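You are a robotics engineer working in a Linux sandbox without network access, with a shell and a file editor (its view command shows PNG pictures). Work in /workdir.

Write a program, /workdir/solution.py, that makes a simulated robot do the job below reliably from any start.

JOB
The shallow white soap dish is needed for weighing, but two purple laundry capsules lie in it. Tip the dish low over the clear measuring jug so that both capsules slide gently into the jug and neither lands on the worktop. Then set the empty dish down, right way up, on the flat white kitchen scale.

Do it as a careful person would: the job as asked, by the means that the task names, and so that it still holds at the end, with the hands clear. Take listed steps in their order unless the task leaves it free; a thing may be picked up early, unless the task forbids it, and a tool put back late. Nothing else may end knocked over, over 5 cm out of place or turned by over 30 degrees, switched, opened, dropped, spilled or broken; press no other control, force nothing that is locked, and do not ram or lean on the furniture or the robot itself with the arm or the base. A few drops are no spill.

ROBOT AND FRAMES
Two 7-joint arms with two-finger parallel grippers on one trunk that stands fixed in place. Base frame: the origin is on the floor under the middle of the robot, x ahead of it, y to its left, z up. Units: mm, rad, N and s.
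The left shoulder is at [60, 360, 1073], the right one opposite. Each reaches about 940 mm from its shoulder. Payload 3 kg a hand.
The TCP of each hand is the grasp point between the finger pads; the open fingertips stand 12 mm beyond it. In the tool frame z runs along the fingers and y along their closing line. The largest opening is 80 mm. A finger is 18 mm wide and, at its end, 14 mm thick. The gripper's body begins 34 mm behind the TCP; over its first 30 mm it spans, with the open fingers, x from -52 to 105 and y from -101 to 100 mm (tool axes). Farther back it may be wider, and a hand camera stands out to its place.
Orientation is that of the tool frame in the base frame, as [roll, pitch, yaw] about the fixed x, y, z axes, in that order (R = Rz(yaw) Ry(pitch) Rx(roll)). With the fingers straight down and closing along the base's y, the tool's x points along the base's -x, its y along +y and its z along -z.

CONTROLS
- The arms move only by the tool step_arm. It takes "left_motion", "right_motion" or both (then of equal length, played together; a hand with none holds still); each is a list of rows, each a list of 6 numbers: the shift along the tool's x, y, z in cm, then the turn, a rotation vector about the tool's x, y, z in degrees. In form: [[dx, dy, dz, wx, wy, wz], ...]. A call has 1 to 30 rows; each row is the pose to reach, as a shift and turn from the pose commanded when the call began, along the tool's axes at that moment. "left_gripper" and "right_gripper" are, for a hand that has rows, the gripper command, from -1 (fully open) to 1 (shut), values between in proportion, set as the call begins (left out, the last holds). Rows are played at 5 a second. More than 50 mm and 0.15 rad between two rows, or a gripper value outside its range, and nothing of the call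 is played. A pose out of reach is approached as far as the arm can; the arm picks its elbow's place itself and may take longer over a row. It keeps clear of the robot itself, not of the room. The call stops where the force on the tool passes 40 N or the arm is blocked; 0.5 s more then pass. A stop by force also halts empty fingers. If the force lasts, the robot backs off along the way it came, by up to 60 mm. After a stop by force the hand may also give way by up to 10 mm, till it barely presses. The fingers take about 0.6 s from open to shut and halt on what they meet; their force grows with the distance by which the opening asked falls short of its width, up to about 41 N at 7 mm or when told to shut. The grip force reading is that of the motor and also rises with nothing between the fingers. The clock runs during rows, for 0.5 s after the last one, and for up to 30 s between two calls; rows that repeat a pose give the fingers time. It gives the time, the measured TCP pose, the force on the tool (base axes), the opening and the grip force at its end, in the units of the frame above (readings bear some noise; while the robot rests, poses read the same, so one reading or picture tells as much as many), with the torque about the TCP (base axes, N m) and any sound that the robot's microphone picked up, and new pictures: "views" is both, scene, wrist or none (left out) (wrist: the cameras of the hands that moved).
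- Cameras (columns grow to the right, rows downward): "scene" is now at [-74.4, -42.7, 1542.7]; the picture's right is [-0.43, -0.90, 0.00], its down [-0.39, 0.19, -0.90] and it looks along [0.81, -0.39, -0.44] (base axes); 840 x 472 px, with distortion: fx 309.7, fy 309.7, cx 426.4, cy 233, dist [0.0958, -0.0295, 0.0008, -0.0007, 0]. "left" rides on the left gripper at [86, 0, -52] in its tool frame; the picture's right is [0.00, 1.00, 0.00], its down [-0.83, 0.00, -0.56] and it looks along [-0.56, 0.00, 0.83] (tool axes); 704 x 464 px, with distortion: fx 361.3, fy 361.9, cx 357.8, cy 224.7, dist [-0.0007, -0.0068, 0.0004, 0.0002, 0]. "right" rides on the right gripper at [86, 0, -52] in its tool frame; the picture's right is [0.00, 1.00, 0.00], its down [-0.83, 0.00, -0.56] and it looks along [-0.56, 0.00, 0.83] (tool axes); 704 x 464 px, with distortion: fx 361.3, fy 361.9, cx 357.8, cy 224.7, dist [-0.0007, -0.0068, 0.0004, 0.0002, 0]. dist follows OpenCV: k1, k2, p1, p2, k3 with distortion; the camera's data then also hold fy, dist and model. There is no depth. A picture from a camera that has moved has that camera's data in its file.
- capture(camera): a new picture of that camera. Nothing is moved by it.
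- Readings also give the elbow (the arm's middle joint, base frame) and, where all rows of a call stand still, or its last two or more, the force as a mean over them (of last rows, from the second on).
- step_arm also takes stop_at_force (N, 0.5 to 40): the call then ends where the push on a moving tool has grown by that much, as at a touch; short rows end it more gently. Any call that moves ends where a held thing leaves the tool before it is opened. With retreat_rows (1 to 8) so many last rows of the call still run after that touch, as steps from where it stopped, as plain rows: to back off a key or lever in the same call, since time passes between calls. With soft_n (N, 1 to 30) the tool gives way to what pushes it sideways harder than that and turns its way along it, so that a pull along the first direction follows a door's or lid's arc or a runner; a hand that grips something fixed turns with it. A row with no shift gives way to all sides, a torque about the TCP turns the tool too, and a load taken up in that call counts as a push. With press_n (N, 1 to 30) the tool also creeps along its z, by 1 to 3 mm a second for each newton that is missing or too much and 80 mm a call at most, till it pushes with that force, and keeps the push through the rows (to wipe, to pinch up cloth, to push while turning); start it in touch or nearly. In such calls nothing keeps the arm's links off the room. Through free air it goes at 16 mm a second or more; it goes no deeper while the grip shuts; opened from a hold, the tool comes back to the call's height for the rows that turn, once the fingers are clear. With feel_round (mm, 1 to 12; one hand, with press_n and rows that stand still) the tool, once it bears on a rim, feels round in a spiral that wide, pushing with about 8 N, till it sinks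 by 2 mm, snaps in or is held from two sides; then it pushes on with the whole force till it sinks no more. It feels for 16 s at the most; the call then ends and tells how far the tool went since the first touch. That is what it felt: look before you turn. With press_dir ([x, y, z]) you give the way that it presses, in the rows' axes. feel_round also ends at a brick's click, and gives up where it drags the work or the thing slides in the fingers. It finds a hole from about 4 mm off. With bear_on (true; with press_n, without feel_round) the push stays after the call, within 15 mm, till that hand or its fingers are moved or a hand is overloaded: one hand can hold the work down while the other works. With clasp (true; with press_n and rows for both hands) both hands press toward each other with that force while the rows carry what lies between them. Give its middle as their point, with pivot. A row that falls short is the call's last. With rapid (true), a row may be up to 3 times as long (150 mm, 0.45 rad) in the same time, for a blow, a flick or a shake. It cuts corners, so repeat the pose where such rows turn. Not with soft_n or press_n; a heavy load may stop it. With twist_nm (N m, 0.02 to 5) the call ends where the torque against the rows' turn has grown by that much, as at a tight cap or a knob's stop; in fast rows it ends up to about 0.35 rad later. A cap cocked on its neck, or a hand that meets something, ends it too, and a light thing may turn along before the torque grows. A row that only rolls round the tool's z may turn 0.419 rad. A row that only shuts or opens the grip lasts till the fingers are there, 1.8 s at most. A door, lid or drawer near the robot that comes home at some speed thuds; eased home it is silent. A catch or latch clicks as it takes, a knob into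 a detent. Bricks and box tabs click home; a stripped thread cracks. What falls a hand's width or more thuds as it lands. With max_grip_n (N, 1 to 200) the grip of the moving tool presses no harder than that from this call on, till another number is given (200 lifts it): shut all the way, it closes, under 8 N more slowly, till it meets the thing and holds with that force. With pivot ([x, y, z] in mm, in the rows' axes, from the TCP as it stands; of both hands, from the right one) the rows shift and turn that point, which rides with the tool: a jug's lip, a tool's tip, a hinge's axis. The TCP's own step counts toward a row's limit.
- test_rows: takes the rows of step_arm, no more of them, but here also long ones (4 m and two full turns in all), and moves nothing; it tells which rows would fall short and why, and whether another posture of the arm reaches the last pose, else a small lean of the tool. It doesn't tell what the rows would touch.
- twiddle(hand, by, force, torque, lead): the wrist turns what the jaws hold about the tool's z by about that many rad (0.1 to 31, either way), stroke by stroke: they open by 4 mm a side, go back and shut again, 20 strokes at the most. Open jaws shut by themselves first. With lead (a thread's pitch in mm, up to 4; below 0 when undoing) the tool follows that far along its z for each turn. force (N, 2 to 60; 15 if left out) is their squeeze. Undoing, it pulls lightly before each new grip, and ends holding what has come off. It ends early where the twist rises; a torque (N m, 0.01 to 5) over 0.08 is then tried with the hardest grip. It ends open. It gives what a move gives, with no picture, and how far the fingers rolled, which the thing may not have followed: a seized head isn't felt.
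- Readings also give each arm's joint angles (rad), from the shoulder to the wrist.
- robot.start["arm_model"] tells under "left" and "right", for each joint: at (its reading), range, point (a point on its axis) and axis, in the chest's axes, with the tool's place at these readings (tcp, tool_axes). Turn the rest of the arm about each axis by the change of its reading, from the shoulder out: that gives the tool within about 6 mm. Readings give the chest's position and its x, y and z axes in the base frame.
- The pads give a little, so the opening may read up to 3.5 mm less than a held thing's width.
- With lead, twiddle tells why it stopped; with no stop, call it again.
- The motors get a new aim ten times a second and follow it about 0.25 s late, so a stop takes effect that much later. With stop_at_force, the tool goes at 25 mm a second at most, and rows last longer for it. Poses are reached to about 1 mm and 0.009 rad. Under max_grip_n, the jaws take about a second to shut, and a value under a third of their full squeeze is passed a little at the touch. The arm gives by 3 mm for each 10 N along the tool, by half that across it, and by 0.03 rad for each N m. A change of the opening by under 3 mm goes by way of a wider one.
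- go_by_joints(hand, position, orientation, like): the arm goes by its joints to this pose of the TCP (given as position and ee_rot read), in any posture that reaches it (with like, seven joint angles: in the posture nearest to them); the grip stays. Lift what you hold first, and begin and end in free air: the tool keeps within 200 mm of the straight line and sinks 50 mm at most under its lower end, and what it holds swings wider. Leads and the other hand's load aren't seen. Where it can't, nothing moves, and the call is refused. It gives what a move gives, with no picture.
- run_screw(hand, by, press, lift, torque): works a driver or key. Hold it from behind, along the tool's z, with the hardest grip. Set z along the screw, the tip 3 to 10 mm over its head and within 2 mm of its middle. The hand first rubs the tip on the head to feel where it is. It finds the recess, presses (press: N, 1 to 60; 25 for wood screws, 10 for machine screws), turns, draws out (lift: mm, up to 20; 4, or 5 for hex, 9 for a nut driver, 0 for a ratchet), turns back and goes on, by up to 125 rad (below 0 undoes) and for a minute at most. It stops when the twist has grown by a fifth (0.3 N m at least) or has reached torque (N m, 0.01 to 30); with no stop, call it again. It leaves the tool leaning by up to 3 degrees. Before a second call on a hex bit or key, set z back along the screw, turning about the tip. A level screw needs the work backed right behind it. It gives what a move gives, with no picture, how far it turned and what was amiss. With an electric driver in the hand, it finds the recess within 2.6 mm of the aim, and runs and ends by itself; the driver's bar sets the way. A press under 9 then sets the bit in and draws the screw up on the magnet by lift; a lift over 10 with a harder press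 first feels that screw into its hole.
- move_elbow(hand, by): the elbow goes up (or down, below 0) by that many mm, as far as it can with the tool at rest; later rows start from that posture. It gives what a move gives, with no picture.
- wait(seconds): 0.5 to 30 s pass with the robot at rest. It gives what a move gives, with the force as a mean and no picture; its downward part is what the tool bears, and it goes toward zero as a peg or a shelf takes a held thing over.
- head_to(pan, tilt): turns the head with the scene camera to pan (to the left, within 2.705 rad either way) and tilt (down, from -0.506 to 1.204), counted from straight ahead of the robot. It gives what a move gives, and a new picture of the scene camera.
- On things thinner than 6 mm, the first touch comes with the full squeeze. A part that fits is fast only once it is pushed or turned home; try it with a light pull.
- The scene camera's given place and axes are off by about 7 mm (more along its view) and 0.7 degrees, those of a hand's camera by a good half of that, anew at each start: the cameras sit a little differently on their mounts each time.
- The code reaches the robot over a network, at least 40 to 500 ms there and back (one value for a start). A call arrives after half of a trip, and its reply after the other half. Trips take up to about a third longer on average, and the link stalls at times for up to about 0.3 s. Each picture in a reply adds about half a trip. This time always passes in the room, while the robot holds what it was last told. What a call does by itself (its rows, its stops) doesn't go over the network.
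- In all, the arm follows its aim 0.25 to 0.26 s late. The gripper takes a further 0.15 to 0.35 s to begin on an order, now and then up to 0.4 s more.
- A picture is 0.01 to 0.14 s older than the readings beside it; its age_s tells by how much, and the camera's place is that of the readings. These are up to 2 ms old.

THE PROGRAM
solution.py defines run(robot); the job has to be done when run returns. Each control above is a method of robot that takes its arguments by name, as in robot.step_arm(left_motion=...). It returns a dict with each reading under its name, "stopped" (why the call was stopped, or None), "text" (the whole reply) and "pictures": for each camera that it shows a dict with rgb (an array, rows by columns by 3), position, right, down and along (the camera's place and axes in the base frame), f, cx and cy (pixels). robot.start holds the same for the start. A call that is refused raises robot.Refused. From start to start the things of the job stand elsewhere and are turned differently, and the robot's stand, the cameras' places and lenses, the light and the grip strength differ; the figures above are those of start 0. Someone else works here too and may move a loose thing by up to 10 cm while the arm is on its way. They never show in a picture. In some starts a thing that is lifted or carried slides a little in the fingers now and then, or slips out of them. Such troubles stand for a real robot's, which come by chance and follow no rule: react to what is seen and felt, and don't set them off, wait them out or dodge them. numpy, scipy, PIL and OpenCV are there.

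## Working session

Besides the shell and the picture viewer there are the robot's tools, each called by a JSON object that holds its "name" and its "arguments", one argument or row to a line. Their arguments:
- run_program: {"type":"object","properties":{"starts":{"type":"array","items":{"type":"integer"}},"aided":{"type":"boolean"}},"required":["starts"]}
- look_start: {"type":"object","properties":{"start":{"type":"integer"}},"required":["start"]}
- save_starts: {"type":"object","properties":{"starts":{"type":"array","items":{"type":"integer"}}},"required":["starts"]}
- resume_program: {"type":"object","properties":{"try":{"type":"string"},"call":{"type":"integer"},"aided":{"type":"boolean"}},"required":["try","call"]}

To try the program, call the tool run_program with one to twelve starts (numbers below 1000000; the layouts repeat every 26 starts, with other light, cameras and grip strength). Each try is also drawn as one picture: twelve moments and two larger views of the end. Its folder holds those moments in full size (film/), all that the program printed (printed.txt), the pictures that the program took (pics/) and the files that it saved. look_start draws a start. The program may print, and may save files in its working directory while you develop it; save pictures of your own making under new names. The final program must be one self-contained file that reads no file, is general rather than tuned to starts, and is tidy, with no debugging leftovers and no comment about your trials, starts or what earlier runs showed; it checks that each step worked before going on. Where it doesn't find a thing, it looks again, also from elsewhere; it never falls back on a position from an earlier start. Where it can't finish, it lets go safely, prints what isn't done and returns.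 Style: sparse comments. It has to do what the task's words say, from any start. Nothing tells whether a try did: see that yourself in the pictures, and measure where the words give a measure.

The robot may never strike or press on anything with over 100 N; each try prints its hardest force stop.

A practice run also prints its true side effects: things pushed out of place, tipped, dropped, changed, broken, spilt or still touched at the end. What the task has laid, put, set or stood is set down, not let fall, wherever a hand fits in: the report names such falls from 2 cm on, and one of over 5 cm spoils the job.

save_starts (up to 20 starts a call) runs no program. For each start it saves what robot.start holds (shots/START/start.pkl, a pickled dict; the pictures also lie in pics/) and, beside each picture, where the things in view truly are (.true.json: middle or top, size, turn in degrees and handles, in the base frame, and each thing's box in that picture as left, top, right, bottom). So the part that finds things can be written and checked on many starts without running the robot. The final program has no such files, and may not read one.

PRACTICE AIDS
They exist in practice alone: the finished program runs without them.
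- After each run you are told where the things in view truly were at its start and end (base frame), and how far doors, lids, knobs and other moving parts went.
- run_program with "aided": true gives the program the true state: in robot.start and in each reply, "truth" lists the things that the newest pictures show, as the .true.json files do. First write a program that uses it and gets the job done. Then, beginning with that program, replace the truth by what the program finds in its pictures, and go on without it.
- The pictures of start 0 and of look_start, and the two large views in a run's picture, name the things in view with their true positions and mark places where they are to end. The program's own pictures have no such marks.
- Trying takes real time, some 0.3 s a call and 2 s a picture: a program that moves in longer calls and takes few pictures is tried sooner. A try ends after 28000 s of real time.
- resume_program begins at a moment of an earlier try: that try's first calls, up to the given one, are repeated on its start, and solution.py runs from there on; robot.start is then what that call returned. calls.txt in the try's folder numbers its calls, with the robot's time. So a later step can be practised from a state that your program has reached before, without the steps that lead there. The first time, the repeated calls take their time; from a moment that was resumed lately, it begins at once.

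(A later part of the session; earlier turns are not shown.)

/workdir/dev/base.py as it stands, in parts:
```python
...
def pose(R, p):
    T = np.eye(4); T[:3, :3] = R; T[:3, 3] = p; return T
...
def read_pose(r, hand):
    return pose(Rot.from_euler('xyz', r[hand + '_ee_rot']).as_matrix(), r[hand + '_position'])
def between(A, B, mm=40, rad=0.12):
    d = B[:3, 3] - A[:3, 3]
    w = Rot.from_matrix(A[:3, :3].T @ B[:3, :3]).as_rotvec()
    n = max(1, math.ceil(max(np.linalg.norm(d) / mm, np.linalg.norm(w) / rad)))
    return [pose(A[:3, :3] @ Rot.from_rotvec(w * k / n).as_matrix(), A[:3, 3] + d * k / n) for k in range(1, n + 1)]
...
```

View /workdir/pics/a.png

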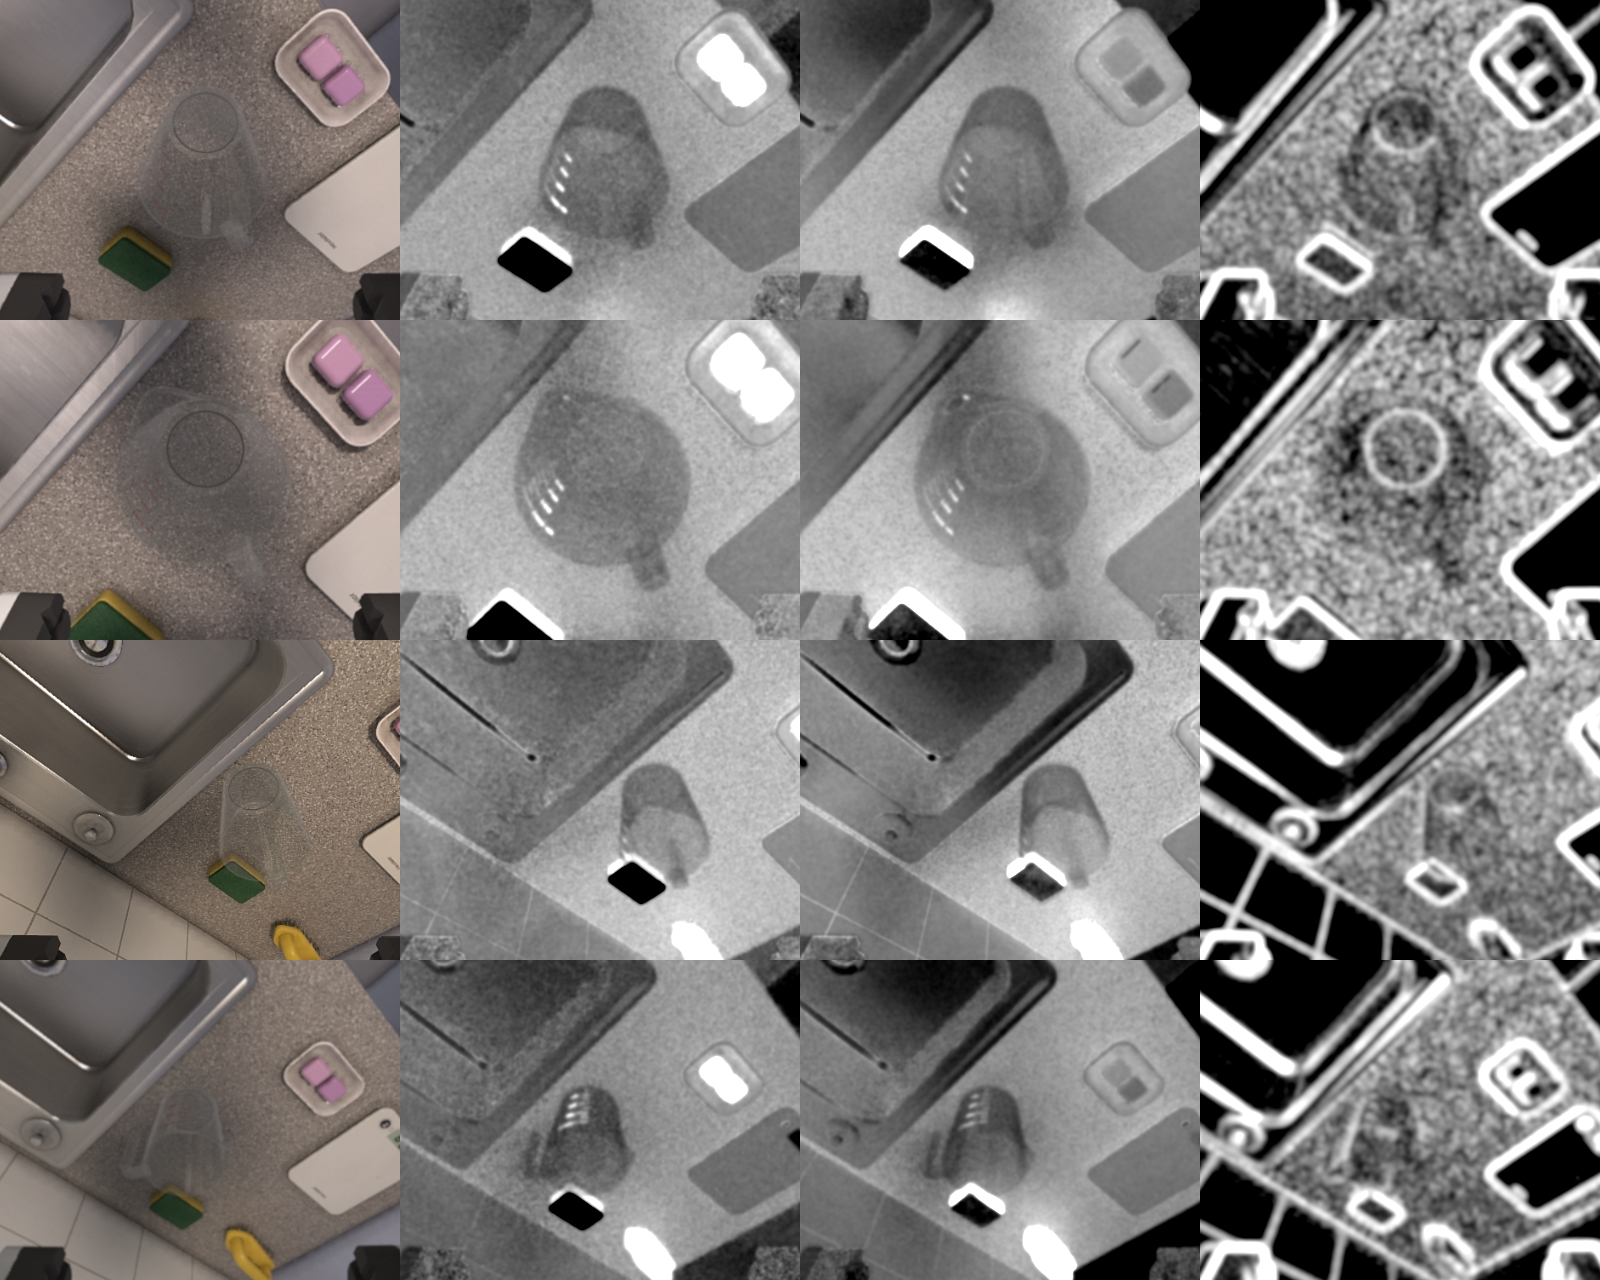

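{"name": "run_program", "arguments": {
  "starts": [5]
}}

```text
start 5: the program ran to its end; ended at 144 s after 66 calls; force stops 0; side effects: none; picture: runs/007_start5/film.png
truly, at the start (base frame, mm): soap dish middle [498.0, 270.0, 922.0], turned 90.0 degrees; measuring jug middle [661.0, 250.0, 982.0], turned -92.0 degrees; laundry capsule middle [498.0, 248.0, 929.0], turned 90.0 degrees; laundry capsule middle [498.0, 292.0, 929.0], turned 90.0 degrees; kitchen scale pan top [576.0, 470.0, 928.0], turned -90.0 degrees
truly, at the end (base frame, mm): soap dish middle [498.0, 270.0, 922.0], turned 90.0 degrees; measuring jug middle [661.0, 250.0, 982.0], turned -92.0 degrees; laundry capsule middle [498.0, 248.0, 929.0], turned 90.0 degrees; laundry capsule middle [498.0, 292.0, 929.0], turned 90.0 degrees; kitchen scale pan top [576.0, 470.0, 928.0], turned -90.0 degrees; bare soap bar middle [530.0, -630.0, 924.0], turned 105.0 degrees; washing machine soap drawer middle [575.0, -656.0, 770.0], slid to 0.0 (shut 0.0, open 200.0); washing machine program dial middle [484.0, -837.0, 776.0], turned to 0.0 degrees (shut 0.0, open 315.0)
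truly, parts that move: washing machine soap drawer slides from 0 (shut) to 200 (open) mm: 0 at the start, 0 to 0 on the way, 0 at the end; washing machine program dial turns from 0 (shut) to 315 (open) degrees: 0 at the start, 0 to 0 on the way, 0 at the end
ded pose now lies on the row's line, as far along as the tool got
PROBE -15 45 [560.1, -480.0, 929.6] [0.2, 0.0, 0.4] [-0.04, -0.04, 0.01] stopped in row 18 (right hand): the force on the tool changed by as much as was asked; the commanded pose now lies on the row's line, as far along as the tool got
go [ 560. -480. 1000.] err [ 0.1  1.9 -0.1] [ 0.  -0.2 -0. ] q [0.251, -0.147, -0.461, 2.623, 0.332, 0.143, -0.539] F [0.2, 0.0, 0.8] w 12.5
STOPPED stopped in row 20 (right hand): the force on the tool changed by as much as was asked; the commanded pose now lies on the row's line, as far along as the tool got
PROBE 0 -30 [560.4, -481.5, 925.1] [-0.6, -0.1, 0.7] [0.01, 0.0, -0.02] stopped in row 20 (right hand): the force on the tool changed by as much as was asked; the commanded pose now lies on the row's line, as far along as the tool got
go [ 560. -480. 1000.] err [-0.9  1.5  0.5] [-0.2 -0.1 -0.2] q [1.196, -0.391, -1.3, 2.679, 0.726, -0.305, -1.035] F [-0.5, -0.3, -0.8] w 12.5
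STOPPED stopped in row 12 (right hand): the force on the tool changed by as much as was asked; the commanded pose now lies on the row's line, as far along as the tool got
PROBE 0 -45 [559.7, -479.6, 942.5] [0.1, 0.6, 2.0] [0.01, 0.14, -0.03] stopped in row 12 (right hand): the force on the tool changed by as much as was asked; the commanded pose now lies on the row's line, as far along as the tool got
go [ 560. -480. 1000.] err [ 0.7 -0.5  0.4] [ 0.1 -0.2 -0.1] q [-1.023, -0.175, 0.805, 2.665, -0.052, 0.026, -0.211] F [-0.6, -0.4, 0.6] w 12.5
STOPPED stopped in row 18 (right hand): the force on the tool changed by as much as was asked; the commanded pose now lies on the row's line, as far along as the tool got
PROBE 15 -30 [558.7, -479.8, 929.9] [0.3, 0.7, 1.1] [0.0, 0.03, -0.02] stopped in row 18 (right hand): the force on the tool changed by as much as was asked; the commanded pose now lies on the row's line, as far along as the tool got
go [ 560. -480. 1000.] err [-0.5  0.4 -1.7] [ 0.3 -0.3 -0.1] q [-1.072, -0.073, 0.819, 2.761, -0.089, -0.398, -0.244] F [-0.4, -0.7, -0.4] w 12.5
STOPPED stopped in row 10 (right hand): the force on the tool changed by as much as was asked; the commanded pose now lies on the row's line, as far along as the tool got
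PROBE 15 -45 [559.2, -479.0, 944.4] [-0.7, -0.1, 1.3] [-0.02, 0.02, 0.03] stopped in row 10 (right hand): the force on the tool changed by as much as was asked; the commanded pose now lies on the row's line, as far along as the tool got
```

```bash
cd /workdir; grep PROBE runs/007_start5/printed.txt | cut -c1-90
```

```text
PROBE 0 0 [560.3, -477.7, 922.5] [-0.4, -0.3, -0.3] [-0.03, 0.0, 0.02] stopped in row 21 (
PROBE 15 25 [560.2, -479.3, 929.7] [-0.2, -0.1, 1.1] [0.01, 0.0, -0.01] stopped in row 17 
PROBE 19 25 [560.0, -479.9, 930.6] [0.8, 0.1, 0.4] [-0.01, 0.05, -0.01] stopped in row 16 
PROBE 19 35 [559.9, -480.5, 931.0] [0.5, 0.7, 0.2] [-0.01, 0.0, -0.03] stopped in row 16 (
PROBE 25 25 [559.4, -479.5, 932.2] [1.5, -0.1, 0.5] [0.02, 0.01, 0.02] stopped in row 16 (
PROBE 30 0 [560.0, -478.6, 931.0] [0.5, -0.1, -0.2] [0.01, -0.01, -0.01] stopped in row 18
PROBE 15 45 [560.8, -479.6, 929.6] [0.6, 0.6, 1.3] [-0.01, 0.08, -0.01] stopped in row 17 
PROBE 0 60 [560.0, -479.9, 935.4] [-0.4, -0.4, 0.1] [0.0, 0.0, -0.01] stopped in row 14 (r
PROBE -19 25 [559.9, -480.4, 930.6] [0.1, -0.4, 0.9] [-0.02, -0.04, 0.0] stopped in row 17
PROBE -19 35 [560.0, -480.2, 930.8] [-0.5, 1.0, 0.2] [0.0, -0.02, -0.03] stopped in row 16
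PROBE -30 0 [560.6, -480.0, 931.0] [-0.9, -0.2, 0.9] [-0.03, 0.0, -0.03] stopped in row 17
PROBE -15 45 [560.1, -480.0, 929.6] [0.2, 0.0, 0.4] [-0.04, -0.04, 0.01] stopped in row 18
PROBE 0 -30 [560.4, -481.5, 925.1] [-0.6, -0.1, 0.7] [0.01, 0.0, -0.02] stopped in row 20 
PROBE 0 -45 [559.7, -479.6, 942.5] [0.1, 0.6, 2.0] [0.01, 0.14, -0.03] stopped in row 12 (
PROBE 15 -30 [558.7, -479.8, 929.9] [0.3, 0.7, 1.1] [0.0, 0.03, -0.02] stopped in row 18 (
PROBE 15 -45 [559.2, -479.0, 944.4] [-0.7, -0.1, 1.3] [-0.02, 0.02, 0.03] stopped in row 1
```

```bash
cd /workdir; cat > dev/ortho.py <<'E'
import pickle,json,cv2,numpy as np,math
def proj(c,P):
    d=P-c['position']; z=d@c['along']; x=d@c['right']/z; y=d@c['down']/z
    k1,k2,p1,p2,k3=c['dist']; r=x*x+y*y; g=1+k1*r+k2*r*r
    u=c['cx']+c['f']*(x*g+2*p1*x*y+p2*(r+2*x*x)); v=c['cy']+c['fy']*(y*g+p1*(r+2*y*y)+2*p2*x*y)
    bad=(z<10)|(r>3)
    return np.where(bad,-10,u),np.where(bad,-10,v)
def truth(s):
    T={}
    for c in ['scene','right','left']:
        for t in json.load(open(f'shots/{s}/pics/000_{c}.true.json'))['things']: T.setdefault(t['name'],t)
    return T
if __name__=='__main__':
  ims=[]
  for s in range(26):
    d=pickle.load(open(f'shots/{s}/start.pkl','rb')); T=truth(s)
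    D=np.array(T['soap dish']['centre']); a=math.radians(T['soap dish']['yaw'])
    u=np.array([math.cos(a),math.sin(a),0]); w=np.array([math.sin(a),-math.cos(a),0])
    U,W=np.meshgrid(np.arange(480,-320,-2.5),np.arange(600,-200,-2.5))
    P=np.array([D[0],D[1],910])+U[...,None]*u+W[...,None]*w
    c=d['pictures']['scene']
    x,y=proj(c,P)
    im=cv2.remap(c['rgb'],x.astype('f4'),y.astype('f4'),1)[...,::-1].copy()
    cv2.putText(im,str(s),(5,20),0,0.7,(0,255,255),2); ims.append(im)
    if 'tap spout' in T:
        t=T['tap spout']; p=np.array(t.get('centre',t.get('top')))-D; print(s,t,round(p@u),round(p@w))
  while len(ims)%6: ims.append(ims[0]*0)
  cv2.imwrite('pics/a.png',np.vstack([np.hstack(ims[i:i+6]) for i in range(0,len(ims),6)]))
E
python3 dev/ortho.py
```

```text
2 {'name': 'tap spout', 'centre': [800.0, -247.0, 1182.0], 'handles': [[688.0, -247.0, 1146.0]], 'moves': 'turns', 'axis': [0.0, 0.0, 1.0], 'pivot': [878.0, -247.0, 1002.0], 'now': 0.0, 'shut_open': [0.0, 60.0], 'box': [719, 114, 825, 230]} -417 265
3 {'name': 'tap spout', 'centre': [603.0, -741.0, 1182.0], 'handles': [[524.0, -661.0, 1146.0]], 'moves': 'turns', 'axis': [0.0, 0.0, 1.0], 'pivot': [658.0, -796.0, 1002.0], 'now': 0.0, 'shut_open': [0.0, 60.0], 'box': [662, 77, 731, 176]} -418 409
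4 {'name': 'tap spout', 'centre': [603.0, -740.0, 1182.0], 'handles': [[524.0, -661.0, 1146.0]], 'moves': 'turns', 'axis': [0.0, 0.0, 1.0], 'pivot': [658.0, -795.0, 1002.0], 'now': 0.0, 'shut_open': [0.0, 60.0], 'box': [607, 103, 648, 198]} -451 349
6 {'name': 'tap spout', 'centre': [568.0, -776.0, 1182.0], 'handles': [[488.0, -697.0, 1146.0]], 'moves': 'turns', 'axis': [0.0, 0.0, 1.0], 'pivot': [623.0, -831.0, 1002.0], 'now': 0.0, 'shut_open': [0.0, 60.0], 'box': [668, 131, 734, 220]} -417 402
7 {'name': 'tap spout', 'centre': [638.0, -776.0, 1182.0], 'handles': [[559.0, -697.0, 1146.0]], 'moves': 'turns', 'axis': [0.0, 0.0, 1.0], 'pivot': [693.0, -831.0, 1002.0], 'now': 0.0, 'shut_open': [0.0, 60.0], 'box': [638, 205, 676, 282]} -418 425
8 {'name': 'tap spout', 'centre': [568.0, -776.0, 1182.0], 'handles': [[488.0, -697.0, 1146.0]], 'moves': 'turns', 'axis': [0.0, 0.0, 1.0], 'pivot': [623.0, -831.0, 1002.0], 'now': 0.0, 'shut_open': [0.0, 60.0], 'box': [721, 215, 786, 308]} -496 350
10 {'name': 'tap spout', 'centre': [568.0, -776.0, 1182.0], 'handles': [[489.0, -697.0, 1146.0]], 'moves': 'turns', 'axis': [0.0, 0.0, 1.0], 'pivot': [623.0, -831.0, 1002.0], 'now': 0.0, 'shut_open': [0.0, 60.0], 'box': [688, 186, 742, 284]} -483 350
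11 {'name': 'tap spout', 'centre': [568.0, -776.0, 1182.0], 'handles': [[489.0, -697.0, 1146.0]], 'moves': 'turns', 'axis': [0.0, 0.0, 1.0], 'pivot': [623.0, -831.0, 1002.0], 'now': 0.0, 'shut_open': [0.0, 60.0], 'box': [675, 185, 726, 280]} -347 350
19 {'name': 'tap spout', 'centre': [568.0, -705.0, 1182.0], 'handles': [[489.0, -626.0, 1146.0]], 'moves': 'turns', 'axis': [0.0, 0.0, 1.0], 'pivot': [623.0, -760.0, 1002.0], 'now': 0.0, 'shut_open': [0.0, 60.0], 'box': [548, 102, 581, 182]} -450 350
```

View /workdir/pics/a.png

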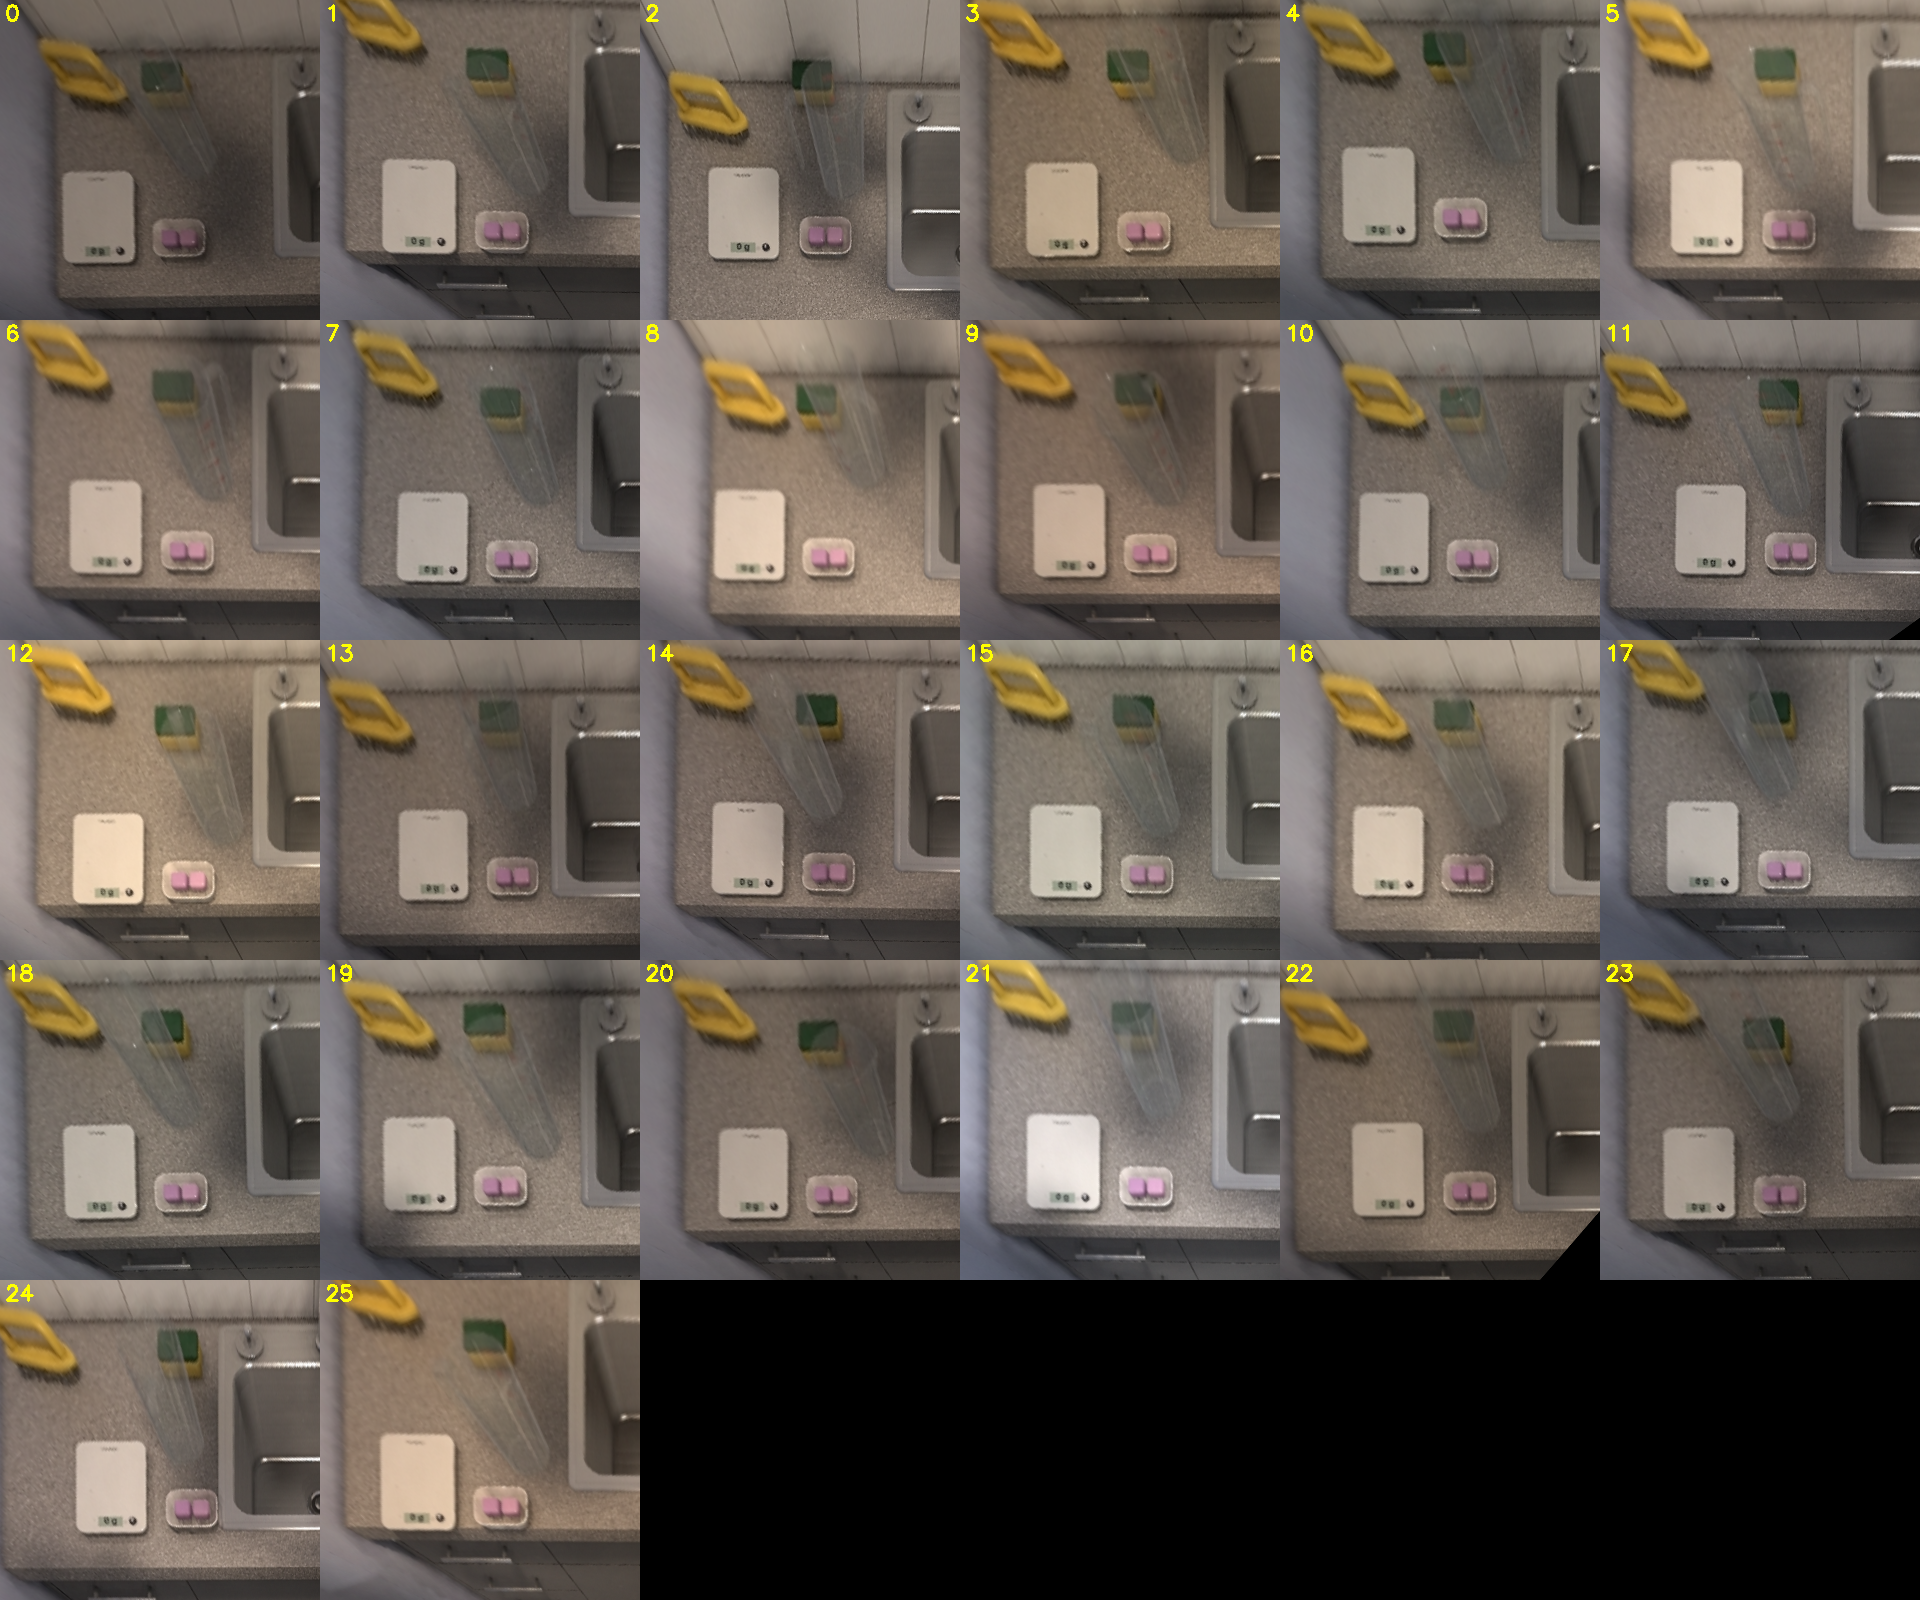

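```bash
cd /workdir; cat > dev/kin.py <<'E'
import sys; sys.path.insert(0,'dev')
from base import *
def skew(a): return np.array([[0,-a[2],a[1]],[a[2],0,-a[0]],[-a[1],a[0],0]])
class Kin:
    def __init__(s, start, hand):
        m = start['arm_model'][hand]
        C = np.array(start['chest axes']).T; c = np.array(start['chest position'])
        s.at = np.array(m['at']); s.lo, s.hi = np.array(m['range']).T
        s.pt = np.array(m['point']) @ C.T + c; s.ax = np.array(m['axis']) @ C.T
        s.ax /= np.linalg.norm(s.ax,axis=1)[:,None]
        s.tool = pose(C @ np.array(m['tool_axes']).T, C @ m['tcp'] + c)
        s.K = [skew(a) for a in s.ax]; s.K2=[k@k for k in s.K]
    def fk(s, q):
        R = np.eye(3); t = np.zeros(3); P=[]; A=[]
        for i,d in enumerate(np.asarray(q) - s.at):
            P.append(R@s.pt[i]+t); A.append(R@s.ax[i])
            R = R @ (np.eye(3)+math.sin(d)*s.K[i]+(1-math.cos(d))*s.K2[i])
            t = P[-1]-R@s.pt[i]
        return pose(R,t)@s.tool, np.array(P), np.array(A)
    def ik(s, T, q, it=30, rest=None, k=0):
        q=np.array(q,float)
        for n in range(it):
            F,P,A=s.fk(q)
            e=np.r_[(T[:3,3]-F[:3,3])/300, Rot.from_matrix(T[:3,:3]@F[:3,:3].T).as_rotvec()]
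            if np.abs(e).max()<1e-3 and n>0: break
            J=np.r_[np.cross(A,F[:3,3]-P).T/300, A.T]
            Jp=J.T@np.linalg.inv(J@J.T+1e-3*np.eye(6))
            dq=Jp@e
            if rest is not None and n==0: dq+=(np.eye(7)-Jp@J)@(rest-q)*k
            q=np.clip(q+dq,s.lo,s.hi)
        return q, np.abs(e).max()
if __name__=='__main__':
    st=pickle.load(open('shots/1/start.pkl','rb')); V=pickle.load(open('runs/004_start1/views.pkl','rb'))
    K=Kin(st,'right'); np.set_printoptions(precision=2,suppress=True,linewidth=200)
    prev=st
    for r in V:
        F,P,A=K.fk(r['right_joint angles']); T=read_pose(r,'right')
        q=prev['right_joint angles']
        for X in between(read_pose(prev,'right'),T): q,e=K.ik(X,q)
        print((np.linalg.inv(T)@F)[:3,3], np.array(r['right_joint angles']), q, r['right_elbow'], K.fk(q)[1][3].round())
        prev=r
E
python3 dev/kin.py
```

```text
[ 0.29  0.33 -0.18] [0.12 0.14 0.21 1.63 0.05 1.61 0.33] [0.12 0.14 0.22 1.63 0.05 1.61 0.33] [181.6, -327.3, 1373.1] [ 181. -328. 1375.]
[ 0.27 -0.39 -0.36] [0.04 0.41 0.12 1.53 0.4  1.56 0.86] [0.03 0.41 0.12 1.53 0.4  1.56 0.86] [259.6, -340.8, 1330.2] [ 262. -344. 1329.]
[-0.19 -0.4   0.02] [ 0.25  0.13  0.12  2.   -0.04  1.    1.18] [ 0.25  0.13  0.12  2.   -0.03  1.    1.17] [176.6, -321.9, 1374.2] [ 176. -320. 1376.]
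[-0.33 -0.23 -0.99] [ 0.41  0.03  0.2   2.17 -0.57  0.93  1.74] [ 0.42  0.04  0.19  2.17 -0.57  0.93  1.74] [139.0, -304.7, 1385.5] [ 138. -308. 1386.]
[ 0.53  0.02 -0.  ] [ 0.53 -0.26 -0.24  2.56 -0.01  0.48 -0.14] [ 0.53 -0.26 -0.24  2.55 -0.01  0.48 -0.14] [65.1, -380.1, 1400.3] [  67. -378. 1399.]
[ 0.64  0.67 -0.54] [ 0.38 -0.01 -0.27  1.55  0.    1.68  0.1 ] [ 0.4  -0.01 -0.3   1.55 -0.    1.67  0.1 ] [137.3, -354.6, 1388.8] [ 138. -353. 1390.]
[ 0.54 -0.16 -0.06] [ 0.39 -0.29 -0.01  2.22 -0.35  1.01  1.07] [ 0.41 -0.29 -0.03  2.22 -0.35  1.01  1.07] [52.3, -366.8, 1400.7] [  49. -367. 1400.]
[0.59 0.42 0.15] [ 0.47 -0.47 -0.21  2.4  -0.31  0.9   0.59] [ 0.43 -0.47 -0.18  2.4  -0.29  0.89  0.57] [3.5, -409.5, 1390.0] [   2. -402. 1392.]
[-0.03 -0.4  -0.17] [ 0.52 -0.11 -0.4   1.96 -0.05  1.18  0.13] [ 0.54 -0.11 -0.42  1.96 -0.05  1.19  0.14] [110.4, -367.7, 1397.2] [ 111. -369. 1396.]
[-0.06 -0.34  0.42] [ 0.2   0.79 -0.39  0.48  0.29  2.23  0.02] [ 0.22  0.78 -0.42  0.51  0.3   2.22  0.01] [337.6, -336.4, 1243.0] [ 336. -333. 1246.]
[ 0.89 -0.62 -0.48] [ 0.5   0.75 -0.34  0.7   0.23  1.79 -0.07] [ 0.51  0.76 -0.37  0.7   0.25  1.79 -0.07] [314.1, -254.4, 1250.3] [ 313. -253. 1249.]
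```

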